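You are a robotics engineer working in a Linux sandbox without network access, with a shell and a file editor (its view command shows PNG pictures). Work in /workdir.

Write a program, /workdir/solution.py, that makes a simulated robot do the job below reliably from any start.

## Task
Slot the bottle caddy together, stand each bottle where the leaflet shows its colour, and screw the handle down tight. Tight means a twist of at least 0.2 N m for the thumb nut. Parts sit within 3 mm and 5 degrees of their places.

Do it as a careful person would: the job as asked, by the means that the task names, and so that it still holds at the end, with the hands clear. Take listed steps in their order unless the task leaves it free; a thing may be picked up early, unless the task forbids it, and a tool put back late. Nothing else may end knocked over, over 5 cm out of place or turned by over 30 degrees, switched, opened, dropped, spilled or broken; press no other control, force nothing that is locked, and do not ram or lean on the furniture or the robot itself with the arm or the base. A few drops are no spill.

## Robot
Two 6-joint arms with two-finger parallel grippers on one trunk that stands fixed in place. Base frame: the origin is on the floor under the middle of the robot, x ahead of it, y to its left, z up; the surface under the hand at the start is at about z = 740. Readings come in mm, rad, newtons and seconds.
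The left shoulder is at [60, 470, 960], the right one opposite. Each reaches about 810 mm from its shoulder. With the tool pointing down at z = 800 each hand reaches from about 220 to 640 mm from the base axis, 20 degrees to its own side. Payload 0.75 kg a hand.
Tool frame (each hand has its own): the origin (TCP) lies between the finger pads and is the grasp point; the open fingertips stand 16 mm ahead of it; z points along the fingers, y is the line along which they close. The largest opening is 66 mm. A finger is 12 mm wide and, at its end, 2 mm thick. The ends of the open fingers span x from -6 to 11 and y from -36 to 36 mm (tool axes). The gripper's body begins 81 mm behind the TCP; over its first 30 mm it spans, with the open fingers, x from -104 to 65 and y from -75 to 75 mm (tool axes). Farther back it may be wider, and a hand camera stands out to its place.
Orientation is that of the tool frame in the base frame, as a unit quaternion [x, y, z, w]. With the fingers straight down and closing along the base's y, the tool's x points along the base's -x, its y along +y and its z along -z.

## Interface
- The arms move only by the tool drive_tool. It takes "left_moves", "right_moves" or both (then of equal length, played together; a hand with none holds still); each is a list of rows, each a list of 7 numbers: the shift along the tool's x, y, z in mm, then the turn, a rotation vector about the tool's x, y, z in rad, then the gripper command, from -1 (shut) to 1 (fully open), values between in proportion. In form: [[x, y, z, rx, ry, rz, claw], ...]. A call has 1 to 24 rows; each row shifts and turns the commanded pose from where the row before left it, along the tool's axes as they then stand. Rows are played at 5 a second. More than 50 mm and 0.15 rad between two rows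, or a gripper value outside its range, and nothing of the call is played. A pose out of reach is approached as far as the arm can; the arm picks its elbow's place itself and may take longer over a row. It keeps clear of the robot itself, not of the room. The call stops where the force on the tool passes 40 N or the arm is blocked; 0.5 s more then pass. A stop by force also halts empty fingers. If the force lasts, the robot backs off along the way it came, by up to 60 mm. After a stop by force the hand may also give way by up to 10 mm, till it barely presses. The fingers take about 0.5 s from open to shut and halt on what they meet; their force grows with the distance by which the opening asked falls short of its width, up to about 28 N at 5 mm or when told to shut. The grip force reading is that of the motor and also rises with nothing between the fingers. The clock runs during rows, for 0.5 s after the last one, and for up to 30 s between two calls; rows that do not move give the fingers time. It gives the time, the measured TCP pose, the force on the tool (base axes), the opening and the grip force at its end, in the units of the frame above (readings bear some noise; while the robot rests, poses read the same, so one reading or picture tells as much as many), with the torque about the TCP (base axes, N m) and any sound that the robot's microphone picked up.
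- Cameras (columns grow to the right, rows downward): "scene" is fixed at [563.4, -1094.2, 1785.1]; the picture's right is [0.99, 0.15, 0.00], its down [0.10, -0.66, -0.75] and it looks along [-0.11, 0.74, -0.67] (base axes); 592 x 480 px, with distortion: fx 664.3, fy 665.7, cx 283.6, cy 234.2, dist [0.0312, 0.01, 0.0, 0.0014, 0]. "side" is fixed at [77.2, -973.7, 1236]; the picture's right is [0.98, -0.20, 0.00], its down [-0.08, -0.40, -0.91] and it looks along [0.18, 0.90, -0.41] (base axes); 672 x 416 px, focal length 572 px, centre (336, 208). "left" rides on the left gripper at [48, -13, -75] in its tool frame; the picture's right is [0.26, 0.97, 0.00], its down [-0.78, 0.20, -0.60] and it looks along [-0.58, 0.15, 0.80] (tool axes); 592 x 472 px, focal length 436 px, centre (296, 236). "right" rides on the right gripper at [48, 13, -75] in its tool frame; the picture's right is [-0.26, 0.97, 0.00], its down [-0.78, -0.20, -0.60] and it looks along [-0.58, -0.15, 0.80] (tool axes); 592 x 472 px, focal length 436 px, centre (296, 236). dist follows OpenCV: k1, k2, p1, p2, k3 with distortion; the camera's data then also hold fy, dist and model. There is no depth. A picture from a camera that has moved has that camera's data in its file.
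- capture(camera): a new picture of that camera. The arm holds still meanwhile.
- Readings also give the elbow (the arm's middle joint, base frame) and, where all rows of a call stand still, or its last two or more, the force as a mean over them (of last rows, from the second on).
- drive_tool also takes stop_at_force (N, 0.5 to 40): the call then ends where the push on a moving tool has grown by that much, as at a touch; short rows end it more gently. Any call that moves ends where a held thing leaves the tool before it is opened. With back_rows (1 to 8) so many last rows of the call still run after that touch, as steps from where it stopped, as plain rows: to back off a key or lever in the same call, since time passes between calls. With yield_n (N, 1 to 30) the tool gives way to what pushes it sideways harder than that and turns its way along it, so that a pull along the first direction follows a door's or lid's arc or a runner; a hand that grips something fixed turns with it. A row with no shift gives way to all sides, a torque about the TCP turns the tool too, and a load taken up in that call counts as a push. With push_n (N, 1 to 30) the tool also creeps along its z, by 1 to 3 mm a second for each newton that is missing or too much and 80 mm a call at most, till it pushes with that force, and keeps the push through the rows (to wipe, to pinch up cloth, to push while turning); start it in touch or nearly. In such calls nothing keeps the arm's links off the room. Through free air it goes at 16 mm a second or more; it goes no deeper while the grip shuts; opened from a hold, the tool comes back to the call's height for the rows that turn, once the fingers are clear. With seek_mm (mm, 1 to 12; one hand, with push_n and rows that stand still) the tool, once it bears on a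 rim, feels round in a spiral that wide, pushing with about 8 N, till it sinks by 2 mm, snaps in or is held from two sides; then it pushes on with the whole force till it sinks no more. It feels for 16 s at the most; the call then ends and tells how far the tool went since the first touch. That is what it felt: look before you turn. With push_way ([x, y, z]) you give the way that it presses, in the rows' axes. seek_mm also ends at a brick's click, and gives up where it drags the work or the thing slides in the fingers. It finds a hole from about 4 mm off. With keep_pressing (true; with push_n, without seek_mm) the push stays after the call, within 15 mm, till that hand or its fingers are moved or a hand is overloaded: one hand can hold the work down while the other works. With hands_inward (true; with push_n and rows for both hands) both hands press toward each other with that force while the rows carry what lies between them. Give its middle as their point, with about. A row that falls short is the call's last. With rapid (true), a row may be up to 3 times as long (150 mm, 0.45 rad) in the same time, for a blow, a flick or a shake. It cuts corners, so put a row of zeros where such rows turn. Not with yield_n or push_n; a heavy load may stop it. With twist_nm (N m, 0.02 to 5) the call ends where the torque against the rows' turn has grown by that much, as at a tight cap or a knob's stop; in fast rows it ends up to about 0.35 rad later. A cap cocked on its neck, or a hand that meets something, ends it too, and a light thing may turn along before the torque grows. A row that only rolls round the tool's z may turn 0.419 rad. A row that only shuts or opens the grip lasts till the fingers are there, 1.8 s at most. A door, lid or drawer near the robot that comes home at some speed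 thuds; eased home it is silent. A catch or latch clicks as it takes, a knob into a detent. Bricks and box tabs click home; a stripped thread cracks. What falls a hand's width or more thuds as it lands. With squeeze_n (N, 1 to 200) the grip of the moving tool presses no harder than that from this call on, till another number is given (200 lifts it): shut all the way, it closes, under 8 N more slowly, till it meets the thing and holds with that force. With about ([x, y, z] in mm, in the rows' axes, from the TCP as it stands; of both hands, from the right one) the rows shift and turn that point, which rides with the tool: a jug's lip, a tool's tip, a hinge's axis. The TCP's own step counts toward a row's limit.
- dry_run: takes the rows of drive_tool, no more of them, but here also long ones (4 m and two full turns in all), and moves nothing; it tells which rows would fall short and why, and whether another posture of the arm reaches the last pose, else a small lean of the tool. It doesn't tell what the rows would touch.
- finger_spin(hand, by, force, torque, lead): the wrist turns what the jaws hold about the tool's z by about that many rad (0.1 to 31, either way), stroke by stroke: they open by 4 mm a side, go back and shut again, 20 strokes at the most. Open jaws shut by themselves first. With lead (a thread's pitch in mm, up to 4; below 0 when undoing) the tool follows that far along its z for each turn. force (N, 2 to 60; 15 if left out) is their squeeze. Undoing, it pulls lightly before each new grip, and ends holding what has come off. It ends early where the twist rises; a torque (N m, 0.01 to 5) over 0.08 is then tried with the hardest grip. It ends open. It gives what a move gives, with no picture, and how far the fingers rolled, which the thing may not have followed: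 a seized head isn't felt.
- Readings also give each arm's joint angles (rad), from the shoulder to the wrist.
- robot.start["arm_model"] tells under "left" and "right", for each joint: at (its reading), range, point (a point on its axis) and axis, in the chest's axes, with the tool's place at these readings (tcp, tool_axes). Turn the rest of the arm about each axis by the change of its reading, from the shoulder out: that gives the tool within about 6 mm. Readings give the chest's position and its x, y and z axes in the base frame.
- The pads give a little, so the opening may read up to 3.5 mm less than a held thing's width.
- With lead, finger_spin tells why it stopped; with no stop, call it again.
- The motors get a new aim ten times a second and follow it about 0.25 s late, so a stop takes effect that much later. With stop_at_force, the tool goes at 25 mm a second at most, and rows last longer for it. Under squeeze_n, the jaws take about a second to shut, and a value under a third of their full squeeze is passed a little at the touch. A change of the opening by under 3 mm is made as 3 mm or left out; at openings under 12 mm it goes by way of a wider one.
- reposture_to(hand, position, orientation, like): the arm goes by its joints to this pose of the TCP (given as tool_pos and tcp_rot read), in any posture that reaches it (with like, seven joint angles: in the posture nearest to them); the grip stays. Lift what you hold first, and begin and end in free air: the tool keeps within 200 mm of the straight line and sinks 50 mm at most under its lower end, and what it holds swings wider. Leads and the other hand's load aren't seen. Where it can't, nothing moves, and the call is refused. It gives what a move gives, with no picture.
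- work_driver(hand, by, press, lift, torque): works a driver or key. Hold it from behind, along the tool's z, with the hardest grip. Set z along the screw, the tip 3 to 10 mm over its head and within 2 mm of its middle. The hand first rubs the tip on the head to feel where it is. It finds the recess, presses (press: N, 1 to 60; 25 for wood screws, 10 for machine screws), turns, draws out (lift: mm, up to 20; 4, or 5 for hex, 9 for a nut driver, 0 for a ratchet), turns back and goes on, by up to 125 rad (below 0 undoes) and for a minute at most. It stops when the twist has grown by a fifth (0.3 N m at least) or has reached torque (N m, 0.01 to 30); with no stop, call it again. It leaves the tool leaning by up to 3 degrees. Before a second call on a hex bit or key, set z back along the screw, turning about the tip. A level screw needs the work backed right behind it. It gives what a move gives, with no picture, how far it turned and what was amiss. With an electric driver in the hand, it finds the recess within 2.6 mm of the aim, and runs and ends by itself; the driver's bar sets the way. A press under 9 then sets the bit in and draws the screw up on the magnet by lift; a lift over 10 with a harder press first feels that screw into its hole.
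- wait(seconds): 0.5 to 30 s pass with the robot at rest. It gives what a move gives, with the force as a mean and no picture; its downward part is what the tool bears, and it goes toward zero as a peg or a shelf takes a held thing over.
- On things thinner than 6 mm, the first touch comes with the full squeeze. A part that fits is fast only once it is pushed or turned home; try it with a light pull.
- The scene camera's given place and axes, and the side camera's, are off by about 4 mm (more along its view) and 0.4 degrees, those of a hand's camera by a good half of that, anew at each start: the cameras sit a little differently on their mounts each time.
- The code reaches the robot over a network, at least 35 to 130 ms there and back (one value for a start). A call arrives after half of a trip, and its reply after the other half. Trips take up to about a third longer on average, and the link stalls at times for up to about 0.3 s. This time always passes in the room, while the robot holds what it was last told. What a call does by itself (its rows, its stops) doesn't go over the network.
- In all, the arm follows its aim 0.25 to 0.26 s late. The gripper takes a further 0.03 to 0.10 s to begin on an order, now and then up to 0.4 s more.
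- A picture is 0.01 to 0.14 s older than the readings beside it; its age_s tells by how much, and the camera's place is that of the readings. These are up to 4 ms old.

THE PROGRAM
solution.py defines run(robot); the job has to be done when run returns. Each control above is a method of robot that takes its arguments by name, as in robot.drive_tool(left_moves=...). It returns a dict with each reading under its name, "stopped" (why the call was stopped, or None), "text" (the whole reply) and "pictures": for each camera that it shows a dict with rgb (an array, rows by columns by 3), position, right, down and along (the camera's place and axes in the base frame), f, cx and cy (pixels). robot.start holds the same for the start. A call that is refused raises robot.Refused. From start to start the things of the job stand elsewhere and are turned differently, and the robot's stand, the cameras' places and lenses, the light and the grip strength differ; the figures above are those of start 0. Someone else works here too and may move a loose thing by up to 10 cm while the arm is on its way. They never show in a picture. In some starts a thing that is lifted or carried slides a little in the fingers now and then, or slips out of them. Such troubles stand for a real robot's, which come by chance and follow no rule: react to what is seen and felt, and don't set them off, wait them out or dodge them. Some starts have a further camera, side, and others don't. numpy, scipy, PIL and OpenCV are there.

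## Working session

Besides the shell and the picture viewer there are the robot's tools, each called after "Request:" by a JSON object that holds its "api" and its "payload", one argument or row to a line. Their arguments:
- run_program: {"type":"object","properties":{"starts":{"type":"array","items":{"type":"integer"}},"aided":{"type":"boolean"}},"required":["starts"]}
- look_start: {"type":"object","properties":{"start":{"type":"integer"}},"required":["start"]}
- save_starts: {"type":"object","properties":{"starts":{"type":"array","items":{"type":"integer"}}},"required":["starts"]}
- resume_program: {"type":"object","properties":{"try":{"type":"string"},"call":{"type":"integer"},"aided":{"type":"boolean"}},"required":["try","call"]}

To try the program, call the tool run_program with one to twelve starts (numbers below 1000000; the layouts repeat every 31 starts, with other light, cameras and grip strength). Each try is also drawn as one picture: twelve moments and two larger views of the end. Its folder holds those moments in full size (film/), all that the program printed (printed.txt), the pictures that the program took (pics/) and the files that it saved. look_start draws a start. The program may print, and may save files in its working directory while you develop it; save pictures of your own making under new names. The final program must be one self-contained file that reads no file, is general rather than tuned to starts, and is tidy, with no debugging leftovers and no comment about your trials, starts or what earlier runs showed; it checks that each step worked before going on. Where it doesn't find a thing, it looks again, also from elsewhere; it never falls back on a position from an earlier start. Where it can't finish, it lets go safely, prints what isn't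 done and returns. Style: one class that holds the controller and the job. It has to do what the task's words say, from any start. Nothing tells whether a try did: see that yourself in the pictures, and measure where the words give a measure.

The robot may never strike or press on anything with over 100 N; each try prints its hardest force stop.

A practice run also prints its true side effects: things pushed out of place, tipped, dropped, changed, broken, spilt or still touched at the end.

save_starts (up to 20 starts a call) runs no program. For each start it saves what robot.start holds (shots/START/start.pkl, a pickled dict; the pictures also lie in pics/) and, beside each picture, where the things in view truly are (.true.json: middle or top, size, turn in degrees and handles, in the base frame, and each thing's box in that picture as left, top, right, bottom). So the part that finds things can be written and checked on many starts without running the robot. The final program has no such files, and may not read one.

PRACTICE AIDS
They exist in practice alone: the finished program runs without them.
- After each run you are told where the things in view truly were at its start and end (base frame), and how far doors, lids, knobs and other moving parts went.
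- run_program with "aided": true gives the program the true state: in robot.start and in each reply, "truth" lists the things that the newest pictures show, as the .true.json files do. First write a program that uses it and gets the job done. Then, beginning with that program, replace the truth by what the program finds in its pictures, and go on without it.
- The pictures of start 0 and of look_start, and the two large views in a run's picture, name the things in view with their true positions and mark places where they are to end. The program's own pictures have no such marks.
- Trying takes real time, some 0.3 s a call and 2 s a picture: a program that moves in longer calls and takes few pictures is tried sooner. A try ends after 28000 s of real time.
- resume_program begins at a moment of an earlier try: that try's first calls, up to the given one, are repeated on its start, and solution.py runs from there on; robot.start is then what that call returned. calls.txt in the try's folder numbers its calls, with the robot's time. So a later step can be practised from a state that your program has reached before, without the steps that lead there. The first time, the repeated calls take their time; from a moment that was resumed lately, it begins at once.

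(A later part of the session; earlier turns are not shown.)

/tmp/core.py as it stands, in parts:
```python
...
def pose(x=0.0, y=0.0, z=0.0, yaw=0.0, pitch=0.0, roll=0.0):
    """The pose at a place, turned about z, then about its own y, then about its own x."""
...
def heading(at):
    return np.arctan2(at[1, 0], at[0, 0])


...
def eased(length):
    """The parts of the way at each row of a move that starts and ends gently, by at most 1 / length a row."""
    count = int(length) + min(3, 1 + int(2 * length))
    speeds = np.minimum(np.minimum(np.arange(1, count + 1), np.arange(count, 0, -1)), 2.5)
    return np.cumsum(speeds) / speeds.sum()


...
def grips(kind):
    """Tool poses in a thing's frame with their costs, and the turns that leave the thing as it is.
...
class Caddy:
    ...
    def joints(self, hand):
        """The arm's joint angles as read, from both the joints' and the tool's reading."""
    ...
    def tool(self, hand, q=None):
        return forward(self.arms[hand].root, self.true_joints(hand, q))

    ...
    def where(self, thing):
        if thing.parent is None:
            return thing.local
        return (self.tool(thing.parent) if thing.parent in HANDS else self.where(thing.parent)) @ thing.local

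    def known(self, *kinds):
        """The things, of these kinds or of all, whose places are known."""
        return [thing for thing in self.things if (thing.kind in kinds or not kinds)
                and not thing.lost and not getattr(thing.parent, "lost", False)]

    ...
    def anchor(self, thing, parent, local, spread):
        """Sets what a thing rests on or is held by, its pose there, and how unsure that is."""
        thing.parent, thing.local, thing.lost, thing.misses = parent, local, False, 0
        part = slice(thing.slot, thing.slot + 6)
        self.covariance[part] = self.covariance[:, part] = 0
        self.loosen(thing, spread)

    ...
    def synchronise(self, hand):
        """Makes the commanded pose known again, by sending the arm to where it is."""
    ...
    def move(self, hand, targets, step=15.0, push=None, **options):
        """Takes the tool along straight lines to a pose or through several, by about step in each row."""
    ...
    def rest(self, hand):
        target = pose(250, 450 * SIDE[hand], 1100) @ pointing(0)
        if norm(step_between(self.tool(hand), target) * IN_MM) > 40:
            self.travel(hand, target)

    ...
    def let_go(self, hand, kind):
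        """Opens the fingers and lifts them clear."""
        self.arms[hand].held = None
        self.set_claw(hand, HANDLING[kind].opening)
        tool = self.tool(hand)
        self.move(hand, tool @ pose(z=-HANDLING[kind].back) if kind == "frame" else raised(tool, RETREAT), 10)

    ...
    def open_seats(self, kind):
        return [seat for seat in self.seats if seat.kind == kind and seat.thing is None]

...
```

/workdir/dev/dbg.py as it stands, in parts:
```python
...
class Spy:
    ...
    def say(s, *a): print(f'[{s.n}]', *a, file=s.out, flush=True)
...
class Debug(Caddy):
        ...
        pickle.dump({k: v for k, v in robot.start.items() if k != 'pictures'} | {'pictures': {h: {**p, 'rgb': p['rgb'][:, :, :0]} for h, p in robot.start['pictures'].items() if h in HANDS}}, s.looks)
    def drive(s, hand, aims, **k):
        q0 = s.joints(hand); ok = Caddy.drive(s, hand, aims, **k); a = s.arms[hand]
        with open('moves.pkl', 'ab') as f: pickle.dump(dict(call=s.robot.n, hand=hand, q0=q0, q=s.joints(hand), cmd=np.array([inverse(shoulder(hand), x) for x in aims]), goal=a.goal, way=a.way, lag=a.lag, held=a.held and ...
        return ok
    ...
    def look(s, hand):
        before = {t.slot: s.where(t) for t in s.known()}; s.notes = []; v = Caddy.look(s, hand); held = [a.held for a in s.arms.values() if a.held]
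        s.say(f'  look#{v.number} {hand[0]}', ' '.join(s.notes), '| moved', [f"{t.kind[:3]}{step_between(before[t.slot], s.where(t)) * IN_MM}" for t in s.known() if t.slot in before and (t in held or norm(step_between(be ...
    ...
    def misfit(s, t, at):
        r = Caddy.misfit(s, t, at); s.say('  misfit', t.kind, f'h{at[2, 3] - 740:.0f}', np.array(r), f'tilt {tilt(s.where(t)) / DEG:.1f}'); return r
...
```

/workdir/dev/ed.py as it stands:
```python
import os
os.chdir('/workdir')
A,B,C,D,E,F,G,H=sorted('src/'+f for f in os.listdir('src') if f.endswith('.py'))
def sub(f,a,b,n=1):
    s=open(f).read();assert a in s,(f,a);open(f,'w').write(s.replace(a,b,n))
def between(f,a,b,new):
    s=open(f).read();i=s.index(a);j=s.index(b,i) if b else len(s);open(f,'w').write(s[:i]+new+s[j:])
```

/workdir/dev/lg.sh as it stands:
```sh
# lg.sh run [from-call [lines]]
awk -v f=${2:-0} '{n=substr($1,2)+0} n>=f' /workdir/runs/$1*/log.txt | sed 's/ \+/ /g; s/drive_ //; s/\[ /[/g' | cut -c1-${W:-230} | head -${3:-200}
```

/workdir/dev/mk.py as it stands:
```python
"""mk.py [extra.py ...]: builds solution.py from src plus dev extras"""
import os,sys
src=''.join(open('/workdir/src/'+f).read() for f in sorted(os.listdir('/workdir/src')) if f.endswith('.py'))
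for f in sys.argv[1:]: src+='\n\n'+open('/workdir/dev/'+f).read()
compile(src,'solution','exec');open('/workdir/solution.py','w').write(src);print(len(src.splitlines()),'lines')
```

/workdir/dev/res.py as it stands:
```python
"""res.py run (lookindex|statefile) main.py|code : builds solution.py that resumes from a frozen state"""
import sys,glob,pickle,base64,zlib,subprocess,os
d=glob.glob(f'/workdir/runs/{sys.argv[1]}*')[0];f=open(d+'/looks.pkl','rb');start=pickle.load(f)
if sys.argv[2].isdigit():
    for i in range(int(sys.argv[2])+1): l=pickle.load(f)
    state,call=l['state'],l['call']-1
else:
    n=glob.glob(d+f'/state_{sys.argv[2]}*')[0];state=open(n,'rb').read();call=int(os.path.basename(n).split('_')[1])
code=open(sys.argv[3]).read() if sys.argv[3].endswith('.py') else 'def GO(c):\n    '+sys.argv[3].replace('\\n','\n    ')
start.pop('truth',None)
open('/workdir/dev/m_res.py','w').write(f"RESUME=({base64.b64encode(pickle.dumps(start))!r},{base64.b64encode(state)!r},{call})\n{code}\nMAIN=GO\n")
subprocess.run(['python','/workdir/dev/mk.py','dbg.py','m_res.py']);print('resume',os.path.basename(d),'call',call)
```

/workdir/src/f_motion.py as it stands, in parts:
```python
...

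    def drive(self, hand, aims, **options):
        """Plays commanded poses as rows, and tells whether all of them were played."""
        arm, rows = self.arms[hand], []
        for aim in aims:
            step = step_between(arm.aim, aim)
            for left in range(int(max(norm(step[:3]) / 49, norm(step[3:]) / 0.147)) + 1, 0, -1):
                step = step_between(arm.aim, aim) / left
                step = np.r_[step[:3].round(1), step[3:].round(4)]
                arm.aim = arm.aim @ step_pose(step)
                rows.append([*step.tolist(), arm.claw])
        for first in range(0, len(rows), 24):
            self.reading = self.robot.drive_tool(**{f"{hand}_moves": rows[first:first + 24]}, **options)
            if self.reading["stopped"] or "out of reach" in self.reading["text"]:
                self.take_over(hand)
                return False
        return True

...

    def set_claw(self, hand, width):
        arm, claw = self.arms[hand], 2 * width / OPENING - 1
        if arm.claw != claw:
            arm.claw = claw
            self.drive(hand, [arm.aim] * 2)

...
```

```bash
cd /workdir/dev; W=330 bash lg.sh 026_start2 552 90; cat ../runs/026_start2/printed.txt | head
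```

```text
[552] FILL nut[325.1 -64.9 925.8]
[552] PICK nut138 right lean0 cost3 at[414.1 -140.5]
[553] l 15 t930 [250.8 443.3 1100.6] F [0.9 0.5 1.2] Mz 0.0 w 62.0 
[554] r 2 t931 [162.6 -94. 1035.1] F [-0.3 0.9 1.1] Mz -0.03 w 48.0 
[555] r 16 t935 [307.2 -132.2 999.1] F [-2.3 -1.9 -1.7] Mz 0.03 w 48.0 
[556] r 10 t938 [416.2 -147.6 818.2] F [-1.9 -2.7 -0.2] Mz 0.02 w 48.0 
[557] look#0 r nut76/91 | moved []
[558] r 9 t941 [415.9 -149.3 762.9] F [-0.4 -0.5 0.4] Mz 0.04 w 48.0 
[559] r 2 t942 [416.6 -148.8 762.8] F [0.7 -0.5 0.8] Mz -0.01 w 24.4 
[560] r 7 t944 [415.1 -149.6 794.9] F [0.2 1.2 -3. ] Mz -0.04 w 24.4 
[561] look#1 r nut79/90 | moved ['nut[0.3 1. -0.5 2.1 -0.6 -0. ]']
[561] pick -> True
[561] DELIVER right nut[325.1 -64.9 925.8]
[562] r 10 t947 [413. -148.9 963.1] F [1. -0.8 -2.2] Mz 0.03 w 24.4 
[563] r 8 t950 [325.1 -73.2 984.2] F [-0.9 -0.7 -1.1] Mz -0.02 w 24.4 
[564] l 2 t951 [249.9 444.6 1100.5] F [1.5 -0.5 1.3] Mz -0.03 w 65.9 
[565] l 17 t956 [338.1 101.3 1103.2] F [-3.2 2.3 -1.5] Mz -0.03 w 65.9 
[566] look#2 l fra74/46 han62/79 sid73/34 sid54/45 cid58/47 bit63/69 gin61/63 nut66/92 | moved ['nut[0. -0.2 -0.1 -1.3 0.4 -0. ]']
[567] look#3 r nut79/88 fra86/49 han79/81 gin58/70 | moved ['nut[0. -0.1 -0.2 0.3 -0.1 -0. ]']
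[568] r 7 t959 [324.7 -72.9 956.9] F [0.1 0.5 1.7] Mz -0.03 w 24.4 
[569] look#4 l fra74/57 han56/81 sid72/39 sid57/41 cid57/82 bit65/69 gin60/63 nut72/90 | moved ['bit[1.1 -1.7 1.2 -1.3 -0.2 0. ]', 'nut[-0. -0.1 -0. -0.5 0.2 0. ]']
[570] look#5 r nut76/85 fra87/55 han79/84 gin64/59 | moved ['nut[0.1 0.1 0.1 0.3 -0.1 -0. ]']
[570] misfit nut h193 [0.7 0.3] tilt 0.2
[571] r 5 t962 [325.4 -73.2 949.5] F [-1.3 -0.4 11.3] Mz 0.02 w 24.4 
[572] look#6 l fra73/65 han58/87 sid78/40 sid59/40 cid57/82 bit65/68 gin55/62 nut67/90 | moved ['nut[-0.1 -0.2 0.2 -0.3 0.1 0. ]']
[573] look#7 r nut78/84 fra87/50 han76/84 gin69/59 | moved ['nut[-0. 0.3 0.1 0.9 -0.2 0. ]']
[573] misfit nut h186 [0.2 0.2] tilt 0.3
[573] SCREW
[574] finger r 0 {'by': 31, 'force': 15, 'torque': 0.35, 'lead': 1} t1024 [324.6 -71.5 949.1] F [-1.2 -1.9 -1.2] Mz 0.02 w 38.6 fingers rolled: 15.882 | strokes: 6
[575] look#8 l fra71/56 han58/86 sid73/36 sid52/35 cid56/81 bit66/67 gin60/62 nut70/88 | moved []
[576] look#9 r fra85/55 han76/71 gin66/41 nut73/83 | moved []
[576] misfit nut h186 [0.2 -2.3] tilt 0.1
[576] tool in nut [-0. 0.7 22.2] 178.85546155986157 [[321.0, 44.0, 912.0], [234.0, 403.0, 747.0], [326.0, -66.0, 930.0]]
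[577] finger r 0 {'by': 31, 'force': 15, 'torque': 0.35, 'lead': 1} t1125 [327.1 -68.5 941.9] F [0.2 0.9 0.2] Mz 0.04 w 65.7 fingers rolled: 10.681 | strokes: 7
[578] look#10 l fra72/48 han63/87 sid79/41 sid55/33 cid52/76 bit63/68 gin62/64 nut70/91 | moved []
[579] look#11 r fra91/86 han79/89 sid71/64 mid53/41 cro70/59 cid66/87 cid65/67 bit60/54 gin57/75 nut71/91 | moved []
[579] misfit nut h186 [0.1 -3.9] tilt 0.3
[579] tool in nut [2.4 -2.2 16.7] 178.74533334140534 [[320.0, 46.0, 912.0], [234.0, 403.0, 747.0], [326.0, -66.0, 929.0]]
[580] finger r 0 {'by': 31, 'force': 15, 'torque': 0.35, 'lead': 1} t1199 [320.2 -65.4 940. ] F [-1.3 -1. -0.1] Mz -0.03 w 39.8 STOP it turns too hard, or the strokes slip, at about 0.29 N m fingers rolled: 12.147 | strokes: 9 | stopped: it turns too hard, or the strokes slip, at about 0.29 N m
[581] look#12 l fra64/43 han68/91 sid62/40 bit57/69 gin61/64 nut78/90 | moved []
[582] look#13 r fra72/38 han58/75 bit65/60 gin54/61 nut70/89 | moved []
[582] misfit nut h186 [0.4 -5.2] tilt 0.1
[582] tool in nut [6.9 4.2 16.2] 178.80590915372508 [[321.0, 44.0, 912.0], [234.0, 403.0, 747.0], [325.0, -67.0, 927.0]]
[583] repost r 0 t1201 [320.2 -65.3 939.9] F [0.7 1.3 4. ] Mz 0.0 w 39.6 
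[584] r 2 t1202 [320.2 -65.2 940.1] F [1.5 0.8 0.5] Mz 0.01 w 47.6 
[585] r 7 t1205 [319.8 -65.2 973. ] F [1. 0.8 -1.2] Mz 0.02 w 47.6 
[585] deliver -> True
[585] misfit nut h186 [0.4 -5.2] tilt 0.1
calls 585 looks 14 cpu 8
```

```bash
cd /workdir/dev; cat > /tmp/e.py <<'EOF'
from ed import *
sub(F,'def drive(self, hand, aims, **options):','def drive(self, hand, aims, turn=0.147, **options):')
sub(F,'norm(step[3:]) / 0.147))','norm(step[3:]) / turn))')
sub(F,'    def set_claw(self','''    def roll(self, hand, angle, step=0.4, **options):
        """Turns the last joint alone to an angle, by about step in each row, and tells whether it got there."""
        arm = self.arms[hand]
        aims = [arm.aim @ pose(yaw=part * (angle - arm.goal[5])) for part in eased(abs(angle - arm.goal[5]) / step)]
        arm.goal = np.r_[arm.goal[:5], angle]
        return self.drive(hand, aims, 0.41, **options)

    def set_claw(self''')
EOF
./py /tmp/e.py; sed -i 's/def drive(s, hand, aims, \*\*k):/def drive(s, hand, aims, *p, **k):/; s/ok = Caddy.drive(s, hand, aims, \*\*k)/ok = Caddy.drive(s, hand, aims, *p, **k)/' dbg.py
cat > m_n.py <<'EOF'
def GO(c):
    hand = 'right'; arm = c.arms[hand]; thing = arm.held; seat = max(c.open_seats('nut'), key=lambda seat: c.where(seat)[0, 3])
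    grip = inv(thing.local); c.rest('left'); turned = 0
    def state(tag):
        c.say(tag, 'q6', round(c.joints(hand)[5], 3), 'turned', round(turned, 1), 'tool in seat', (inv(c.where(seat)) @ c.tool(hand))[:3, 3], 'M', c.reading[hand + '_moment'], 'grip', c.reading[hand + '_grip_force'])
    state('start')
    for k in range(12):
        q0 = c.joints(hand)[5]
        ok = c.roll(hand, 2.7, twist_nm=0.1); turned += c.joints(hand)[5] - q0; state('stroke')
        if not ok: c.synchronise(hand); state('sync')
        arm.held = None
        c.set_claw(hand, 38); c.roll(hand, -2.7); state('back')
        c.anchor(thing, c.frame, seat.local @ pose(z=-turned / 2 / np.pi), np.diag(np.square([0.3, 0.3, 1.5, 0.01, 0.01, 0])))
        if k % 2 == 0 or not ok:
            c.look(hand); c.misfit(thing, c.where(seat)); c.say([x['centre'] for x in c.robot.truth if 'nut' in x['name'] or 'handle' in x['name']])
        at = c.where(seat) @ pose(z=-turned / 2 / np.pi); tool = c.tool(hand)
        c.move(hand, at @ pose(yaw=heading(inv(at) @ tool) - heading(grip)) @ grip, 10); state('centred')
        c.set_claw(hand, 0); state('shut')
        if not ok: break
    for k in range(4):
        q0 = c.joints(hand)[5]
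        ok = c.roll(hand, q0 + 0.5, 0.025, twist_nm=0.3); turned += c.joints(hand)[5] - q0; state('tighten')
        c.reading = c.robot.wait(seconds=1); state('wait')
        if not ok: c.synchronise(hand); state('sync')
    c.let_go(hand, 'nut'); c.look(hand); c.misfit(thing, c.where(seat))
EOF
python res.py 026_start2 573_screw m_n.py
```

```text
1939 lines
resume 026_start2 call 573
```

Request:
{"api": "resume_program", "payload": {
  "try": "026_start2",
  "call": 573,
  "aided": true
}}

```text
start 2: the program ran to its end; ended at 1092 s after 67 calls; force stops 0; side effects: none; picture: runs/027_start2/film.png
truly, at the start (base frame, mm): caddy frame middle [479.0, 170.0, 834.0], turned -59.0 degrees; side board middle [286.0, 471.0, 779.0], turned -81.0 degrees; side board middle [323.0, 477.0, 779.0], turned -81.0 degrees; middle board middle [361.0, 483.0, 779.0], turned -81.0 degrees; cross board middle [398.0, 489.0, 779.0], turned -81.0 degrees; cross board middle [436.0, 495.0, 779.0], turned -81.0 degrees; bitter stubby bottle middle [277.0, -155.0, 812.0], turned -8.0 degrees; bitter stubby bottle middle [395.0, -239.0, 812.0], turned -18.0 degrees; cider stubby bottle middle [607.0, -273.0, 812.0], turned -109.0 degrees; cider stubby bottle middle [310.0, -7.0, 812.0], turned 5.0 degrees; ginger stubby bottle middle [505.0, -194.0, 812.0], turned 7.0 degrees; ginger stubby bottle middle [590.0, -32.0, 812.0], turned 40.0 degrees; handle bar middle [503.0, 506.0, 747.0], turned -92.0 degrees; thumb nut middle [234.0, 403.0, 747.0], turned 140.0 degrees; thumb nut middle [415.0, -143.0, 747.0], turned -121.0 degrees; board stand middle [361.0, 483.0, 751.0], turned -81.0 degrees
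truly, at the end (base frame, mm): caddy frame middle [318.0, 40.0, 834.0], turned -90.0 degrees; side board middle [250.0, 39.0, 783.0], turned -90.0 degrees; side board middle [387.0, 40.0, 783.0], turned -90.0 degrees; middle board middle [319.0, 40.0, 783.0], turned -90.0 degrees; cross board middle [318.0, 73.0, 783.0], turned 0.0 degrees; cross board middle [319.0, 7.0, 783.0], turned 0.0 degrees; bitter stubby bottle middle [354.0, -27.0, 824.0], turned 40.0 degrees; bitter stubby bottle middle [284.0, 110.0, 824.0], turned 58.0 degrees; cider stubby bottle middle [285.0, 39.0, 824.0], turned -77.0 degrees; cider stubby bottle middle [352.0, 40.0, 824.0], turned 19.0 degrees; ginger stubby bottle middle [286.0, -27.0, 824.0], turned 112.0 degrees; ginger stubby bottle middle [353.0, 108.0, 824.0], turned -4.0 degrees; handle bar middle [318.0, 40.0, 912.0], turned -90.0 degrees; thumb nut middle [234.0, 403.0, 747.0], turned 140.0 degrees; thumb nut middle [319.0, -71.0, 927.0], turned -113.0 degrees; board stand middle [354.0, 482.0, 751.0], turned -80.0 degrees
calls 640 looks 6 cpu 3
```

```bash
cd /workdir/dev; W=200 bash lg.sh 027_start2 552 190 | grep -v "\] r .* w [0-9.]* $" | grep -v "look#"
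```

```text
[574] l 17 t967 [253.3 443.7 1099.3] F [1. 0.5 1.2] Mz -0.01 w 65.9 
[574] start q6 2.506 turned 0 tool in seat [-1.8 -0. 20.6] M [-0.15, 0.05, 0.04] grip 33.1
[575] stroke q6 2.683 turned 0.2 tool in seat [-1.8 0.4 20.7] M [-0.05, 0.01, 0.03] grip 33.4
[577] back q6 -2.698 turned 0.2 tool in seat [-2.2 0.1 15.4] M [0.03, -0.04, -0.01] grip 0.0
[578] misfit nut h186 [0. -0.] tilt 0.0
[578] [[321.0, 44.0, 912.0], [234.0, 403.0, 747.0], [326.0, -66.0, 933.0]]
[579] centred q6 -2.697 turned 0.2 tool in seat [-2.1 0.9 18.5] M [0.04, -0.09, -0.02] grip 0.1
[580] shut q6 -2.698 turned 0.2 tool in seat [-1. 2. 18.9] M [-0.01, -0.01, 0.01] grip 32.5
[581] stroke q6 2.691 turned 5.6 tool in seat [-1.5 0.2 18. ] M [-0.01, 0.09, 0.02] grip 33.2
[583] back q6 -2.692 turned 5.6 tool in seat [-0.9 0.7 17.5] M [0.05, -0.04, -0.03] grip 0.1
[584] centred q6 -2.691 turned 5.6 tool in seat [-0.1 1.9 17.4] M [-0.07, 0.07, 0.0] grip 0.0
[585] shut q6 -2.69 turned 5.6 tool in seat [-0.7 1.2 17.3] M [-0.05, 0.02, -0.02] grip 32.9
[586] stroke q6 2.696 turned 11.0 tool in seat [-0.7 0.3 17. ] M [-0.06, 0.05, 0.03] grip 32.9
[588] back q6 -2.697 turned 11.0 tool in seat [0. 2.6 16.6] M [0.04, -0.02, 0.01] grip 0.1
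[589] misfit nut h186 [0. -1.7] tilt 0.0
[589] [[321.0, 44.0, 912.0], [234.0, 403.0, 747.0], [326.0, -66.0, 931.0]]
[590] centred q6 -2.698 turned 11.0 tool in seat [-1.6 1.4 17.1] M [-0.06, 0.07, 0.01] grip 0.1
[591] shut q6 -2.698 turned 11.0 tool in seat [-0.9 2.1 17.2] M [0.0, 0.05, -0.01] grip 33.7
[592] stroke q6 2.69 turned 16.3 tool in seat [-3.4 2.6 16.4] M [0.12, 0.1, 0.03] grip 32.9
[594] back q6 -2.696 turned 16.3 tool in seat [-3. 2.1 17. ] M [0.02, -0.05, 0.02] grip 0.0
[595] centred q6 -2.696 turned 16.3 tool in seat [-2.7 1.9 17.5] M [0.03, -0.11, 0.03] grip 0.1
[596] shut q6 -2.696 turned 16.3 tool in seat [-1.6 3.1 17.6] M [-0.01, 0.1, 0.0] grip 33.3
[597] stroke q6 2.688 turned 21.7 tool in seat [-2.2 2.7 17.2] M [0.11, 0.08, 0.04] grip 33.0
[599] back q6 -2.695 turned 21.7 tool in seat [-1.3 2.3 17.8] M [0.01, 0.03, 0.01] grip 0.2
[600] misfit nut h186 [0. -3.5] tilt 0.1
[600] [[320.0, 42.0, 912.0], [234.0, 403.0, 747.0], [323.0, -68.0, 930.0]]
[601] centred q6 -2.698 turned 21.7 tool in seat [-1.6 3.1 17.2] M [-0.1, 0.06, 0.03] grip 0.0
[602] shut q6 -2.695 turned 21.7 tool in seat [-1.9 3. 17. ] M [-0.12, 0.11, 0.06] grip 33.0
[603] stroke q6 2.695 turned 27.1 tool in seat [-5.7 5.3 16.4] M [-0.06, 0.17, 0.07] grip 32.7
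[605] back q6 -2.69 turned 27.1 tool in seat [-0.5 2.8 18.2] M [-0.11, 0.05, 0.03] grip 0.0
[606] centred q6 -2.695 turned 27.1 tool in seat [-0.2 2.8 17.1] M [-0.06, 0.06, 0.0] grip 0.1
[607] shut q6 -2.694 turned 27.1 tool in seat [-1.1 1.9 16.7] M [0.11, -0.05, 0.0] grip 32.8
[608] stroke q6 2.7 turned 32.5 tool in seat [0.2 3.3 15.3] M [0.08, 0.22, -0.02] grip 33.1
[610] back q6 -2.688 turned 32.5 tool in seat [1.8 1.5 16.1] M [0.03, -0.04, 0.0] grip 0.0
[611] misfit nut h186 [0. -5.2] tilt 0.1
[611] [[318.0, 40.0, 912.0], [234.0, 403.0, 747.0], [319.0, -71.0, 928.0]]
[612] centred q6 -2.691 turned 32.5 tool in seat [0.5 1. 14.1] M [-0.04, 0.09, 0.03] grip 0.0
[613] shut q6 -2.688 turned 32.5 tool in seat [-0.6 0.8 13.7] M [-0.12, 0.06, 0.02] grip 33.1
[614] stroke q6 2.695 turned 37.9 tool in seat [-1.2 0. 13.2] M [0.1, -0.15, 0.05] grip 33.6
[616] back q6 -2.692 turned 37.9 tool in seat [-1. 1.7 14.5] M [-0.07, 0.03, 0.0] grip 0.0
[617] centred q6 -2.692 turned 37.9 tool in seat [-0.9 1.7 14.5] M [-0.03, -0.01, -0.03] grip 0.1
[618] shut q6 -2.692 turned 37.9 tool in seat [-1.1 1.6 14.5] M [-0.13, 0.03, 0.02] grip 33.1
[619] r 16 {'twist_nm': 0.1} t1062 [315.4 -76.4 943.2] F [-1.3 -2.1 1.1] Mz -0.12 w 24.8 STOP stopped in row 3 (right hand): the torque grew by the amount asked; the commanded pose is now the measured
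[619] stroke q6 -2.435 turned 38.1 tool in seat [-0.6 2.6 14.1] M [0.19, -0.07, -0.12] grip 32.6
[620] repost r 0 t1063 [315.4 -76.4 943.2] F [1.4 2.9 4. ] Mz 0.04 w 24.8 
[620] sync q6 -2.436 turned 38.1 tool in seat [-0.7 2.5 14.1] M [-0.25, -0.03, 0.04] grip 33.1
[622] back q6 -2.697 turned 38.1 tool in seat [-0.6 2.9 13.7] M [0.08, -0.01, 0.01] grip 0.1
[623] misfit nut h186 [0. -6.1] tilt 0.1
[623] [[318.0, 40.0, 912.0], [234.0, 403.0, 747.0], [319.0, -71.0, 927.0]]
[624] centred q6 -2.695 turned 38.1 tool in seat [-1.5 1.1 14.9] M [0.13, -0.05, 0.01] grip 0.2
[625] shut q6 -2.695 turned 38.1 tool in seat [-1.1 1.8 14.9] M [0.17, -0.01, 0.03] grip 33.3
[626] r 23 {'twist_nm': 0.3} t1074 [315.5 -76.7 943.8] F [0.9 0.8 0. ] Mz 0.0 w 24.5 STOP stopped in row 12 (right hand): the torque grew by the amount asked; the commanded pose is now the measured on
[626] tighten q6 -2.489 turned 38.4 tool in seat [-0.6 2.1 15. ] M [0.1, 0.01, 0.0] grip 33.0
[627] wait r 0 {'seconds': 1} t1076 [315.5 -76.7 943.8] F [1. 1.9 0.8] Mz -0.04 w 24.5 
[627] wait q6 -2.491 turned 38.4 tool in seat [-0.6 2.1 15. ] M [0.0, 0.0, -0.04] grip 33.0
[628] repost r 0 t1076 [315.6 -76.6 943.8] F [1.8 3.1 4.1] Mz -0.01 w 24.5 
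[628] sync q6 -2.491 turned 38.4 tool in seat [-0.4 1.9 14.9] M [-0.24, 0.04, -0.01] grip 32.9
[629] r 22 {'twist_nm': 0.3} t1078 [315.5 -76.6 943.8] F [-0.9 -1.5 0.4] Mz -0.07 w 24.5 STOP stopped in row 4 (right hand): the torque grew by the amount asked; the commanded pose is now the measured
[629] tighten q6 -2.482 turned 38.4 tool in seat [-0.4 2. 14.9] M [0.11, -0.07, -0.07] grip 33.2
[630] wait r 0 {'seconds': 1} t1080 [315.5 -76.6 943.8] F [0.4 -0.6 0.4] Mz -0.05 w 24.5 
[630] wait q6 -2.485 turned 38.4 tool in seat [-0.4 2.1 14.9] M [-0.01, -0.07, -0.05] grip 33.6
[631] repost r 0 t1080 [315.5 -76.6 943.8] F [1.1 2.6 -0.5] Mz 0.01 w 24.5 
[631] sync q6 -2.485 turned 38.4 tool in seat [-0.4 2.1 14.9] M [0.01, 0.07, 0.01] grip 32.9
[632] r 23 {'twist_nm': 0.3} t1082 [315.5 -76.6 943.8] F [-1.3 0.4 -0.2] Mz -0.08 w 24.5 STOP stopped in row 5 (right hand): the torque grew by the amount asked; the commanded pose is now the measured
[632] tighten q6 -2.463 turned 38.4 tool in seat [-0.5 2.1 14.8] M [0.05, -0.05, -0.08] grip 33.3
[633] wait r 0 {'seconds': 1} t1084 [315.5 -76.6 943.8] F [-0.5 -0.3 0.9] Mz -0.07 w 24.5 
[633] wait q6 -2.466 turned 38.4 tool in seat [-0.5 2.1 14.8] M [0.01, -0.05, -0.07] grip 33.3
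[634] repost r 0 t1084 [315.6 -76.6 943.8] F [0.9 1.9 4.5] Mz 0.04 w 24.5 
[634] sync q6 -2.467 turned 38.4 tool in seat [-0.5 2. 14.8] M [-0.26, 0.03, 0.04] grip 33.1
[635] r 22 {'twist_nm': 0.3} t1086 [315.5 -76.6 943.8] F [-0.3 -0.9 -0.2] Mz 0.0 w 24.5 STOP stopped in row 4 (right hand): the torque grew by the amount asked; the commanded pose is now the measured 
[635] tighten q6 -2.464 turned 38.4 tool in seat [-0.6 2.2 14.8] M [-0.02, -0.05, 0.0] grip 32.9
[636] wait r 0 {'seconds': 1} t1088 [315.5 -76.6 943.8] F [-0.9 -1.4 -0.2] Mz 0.0 w 24.4 
[636] wait q6 -2.465 turned 38.4 tool in seat [-0.7 2.2 14.7] M [0.03, 0.01, 0.0] grip 33.2
[637] repost r 0 t1088 [315.6 -76.6 943.8] F [1.5 1.1 5. ] Mz 0.12 w 24.4 
[637] sync q6 -2.466 turned 38.4 tool in seat [-0.5 2.1 14.9] M [-0.32, 0.02, 0.12] grip 33.4
[640] misfit nut h186 [0.2 -5.5] tilt 0.2
```

```bash
cd /workdir/dev; cat > m_n.py <<'EOF'
def GO(c):
    hand = 'right'; arm = c.arms[hand]; seat = max(c.open_seats('nut'), key=lambda seat: c.where(seat)[0, 3])
    thing = [t for t in c.known('nut') if t.parent is c.frame][0]; grip = grips('nut').tools[0]
    c.look(hand)
    at = c.where(thing); tool = c.tool(hand)
    c.move(hand, at @ pose(yaw=heading(inv(at) @ tool) - heading(grip)) @ grip, 10)
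    c.set_claw(hand, 0)
    for k in range(16):
        c.roll(hand, arm.goal[5] + 0.08, 0.04)
        m = c.reading[hand + '_moment'][2]
        c.drive(hand, [arm.aim] * 2)
        c.say('TW', round(arm.goal[5], 3), round(c.joints(hand)[5], 3), m, c.reading[hand + '_moment'][2], c.reading['text'][-90:].replace('\n', '|'))
    c.let_go(hand, 'nut'); c.look(hand); c.misfit(thing, c.where(seat))
EOF
python res.py 027_start2 4 m_n.py
```

```text
1927 lines
resume 027_start2 call 622
```

Request:
{"api": "resume_program", "payload": {
  "try": "027_start2",
  "call": 622,
  "aided": true
}}

```text
start 2: the program ran to its end; ended at 1115 s after 38 calls; force stops 0; side effects: none; picture: runs/028_start2/film.png
truly, at the start (base frame, mm): caddy frame middle [479.0, 170.0, 834.0], turned -59.0 degrees; side board middle [286.0, 471.0, 779.0], turned -81.0 degrees; side board middle [323.0, 477.0, 779.0], turned -81.0 degrees; middle board middle [361.0, 483.0, 779.0], turned -81.0 degrees; cross board middle [398.0, 489.0, 779.0], turned -81.0 degrees; cross board middle [436.0, 495.0, 779.0], turned -81.0 degrees; bitter stubby bottle middle [277.0, -155.0, 812.0], turned -8.0 degrees; bitter stubby bottle middle [395.0, -239.0, 812.0], turned -18.0 degrees; cider stubby bottle middle [607.0, -273.0, 812.0], turned -109.0 degrees; cider stubby bottle middle [310.0, -7.0, 812.0], turned 5.0 degrees; ginger stubby bottle middle [505.0, -194.0, 812.0], turned 7.0 degrees; ginger stubby bottle middle [590.0, -32.0, 812.0], turned 40.0 degrees; handle bar middle [503.0, 506.0, 747.0], turned -92.0 degrees; thumb nut middle [234.0, 403.0, 747.0], turned 140.0 degrees; thumb nut middle [415.0, -143.0, 747.0], turned -121.0 degrees; board stand middle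 [361.0, 483.0, 751.0], turned -81.0 degrees
truly, at the end (base frame, mm): caddy frame middle [318.0, 40.0, 834.0], turned -90.0 degrees; side board middle [250.0, 39.0, 783.0], turned -90.0 degrees; side board middle [387.0, 40.0, 783.0], turned -90.0 degrees; middle board middle [319.0, 40.0, 783.0], turned -90.0 degrees; cross board middle [318.0, 73.0, 783.0], turned 0.0 degrees; cross board middle [318.0, 7.0, 783.0], turned 0.0 degrees; bitter stubby bottle middle [354.0, -28.0, 824.0], turned 39.0 degrees; bitter stubby bottle middle [284.0, 110.0, 824.0], turned 58.0 degrees; cider stubby bottle middle [285.0, 39.0, 824.0], turned -77.0 degrees; cider stubby bottle middle [352.0, 40.0, 824.0], turned 19.0 degrees; ginger stubby bottle middle [285.0, -27.0, 824.0], turned 112.0 degrees; ginger stubby bottle middle [353.0, 107.0, 824.0], turned -4.0 degrees; handle bar middle [318.0, 40.0, 912.0], turned -90.0 degrees; thumb nut middle [234.0, 403.0, 747.0], turned 140.0 degrees; thumb nut middle [319.0, -71.0, 927.0], turned -120.0 degrees; board stand middle [354.0, 482.0, 751.0], turned -80.0 degrees
calls 660 looks 2 cpu 1
```

```bash
cd /workdir/dev; W=200 bash lg.sh 028_start2 552 190 | grep -v "\] r .* w [0-9.]* $" | grep -v "look#"; grep -i -c "crack\|sound" ../runs/028_start2/log.txt
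```

```text
[627] TW -2.613 -2.632 0.23 0.17 [-0.1, -0.0, 959.9]|chest axes: [[1.0, 0.0, 0.0001], [0.0, 1.0, 0.0], [-0.0001, 0.0, 1.0]]
[629] TW -2.533 -2.56 0.25 0.29 [0.0, -0.0, 959.9]|chest axes: [[1.0, 0.0, 0.0], [0.0, 1.0, -0.0001], [0.0, 0.0001, 1.0]]
[631] TW -2.453 -2.494 0.38 0.37 sition: [0.0, -0.0, 959.9]|chest axes: [[1.0, 0.0, 0.0], [0.0, 1.0, 0.0], [0.0, 0.0, 1.0]]
[633] TW -2.373 -2.421 0.46 0.44 0.1, 959.9]|chest axes: [[1.0, 0.0, -0.0001], [0.0, 1.0, -0.0001], [0.0001, 0.0001, 1.0]]
[635] TW -2.293 -2.332 0.35 0.35 sition: [0.0, -0.0, 959.9]|chest axes: [[1.0, 0.0, 0.0], [0.0, 1.0, 0.0], [0.0, 0.0, 1.0]]
[637] TW -2.213 -2.243 0.3 0.29 sition: [0.0, -0.0, 959.9]|chest axes: [[1.0, 0.0, 0.0], [0.0, 1.0, 0.0], [0.0, 0.0, 1.0]]
[639] TW -2.133 -2.149 0.18 0.13 : [0.0, 0.1, 959.9]|chest axes: [[1.0, 0.0, 0.0], [0.0, 1.0, -0.0001], [0.0, 0.0001, 1.0]]
[641] TW -2.053 -2.075 0.22 0.18 0.1, 959.9]|chest axes: [[1.0, 0.0, -0.0001], [0.0, 1.0, -0.0001], [0.0001, 0.0001, 1.0]]
[643] TW -1.973 -2.002 0.32 0.27 0.1, 959.9]|chest axes: [[1.0, 0.0, -0.0001], [0.0, 1.0, -0.0001], [0.0001, 0.0001, 1.0]]
[645] TW -1.893 -1.909 0.13 0.13 0.1, 959.9]|chest axes: [[1.0, 0.0, -0.0001], [0.0, 1.0, -0.0001], [0.0001, 0.0001, 1.0]]
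[647] TW -1.813 -1.805 -0.1 -0.07 [0.1, -0.0, 959.9]|chest axes: [[1.0, 0.0, -0.0001], [0.0, 1.0, 0.0], [0.0001, 0.0, 1.0]]
[649] TW -1.733 -1.733 0.01 0.01 sition: [0.0, -0.0, 959.9]|chest axes: [[1.0, 0.0, 0.0], [0.0, 1.0, 0.0], [0.0, 0.0, 1.0]]
[651] TW -1.653 -1.655 0.01 0.03 [0.1, -0.0, 959.9]|chest axes: [[1.0, 0.0, -0.0001], [0.0, 1.0, 0.0], [0.0001, 0.0, 1.0]]
[653] TW -1.573 -1.62 0.43 0.4 [0.0, -0.1, 959.9]|chest axes: [[1.0, 0.0, 0.0], [0.0, 1.0, 0.0001], [0.0, -0.0001, 1.0]]
[655] TW -1.493 -1.55 0.59 0.48 [0.0, -0.1, 959.9]|chest axes: [[1.0, 0.0, 0.0], [0.0, 1.0, 0.0001], [0.0, -0.0001, 1.0]]
[657] TW -1.413 -1.433 0.15 0.18 [0.0, -0.1, 959.9]|chest axes: [[1.0, 0.0, 0.0], [0.0, 1.0, 0.0001], [0.0, -0.0001, 1.0]]
[660] misfit nut h186 [0.1 -5.5] tilt 0.1
0
```

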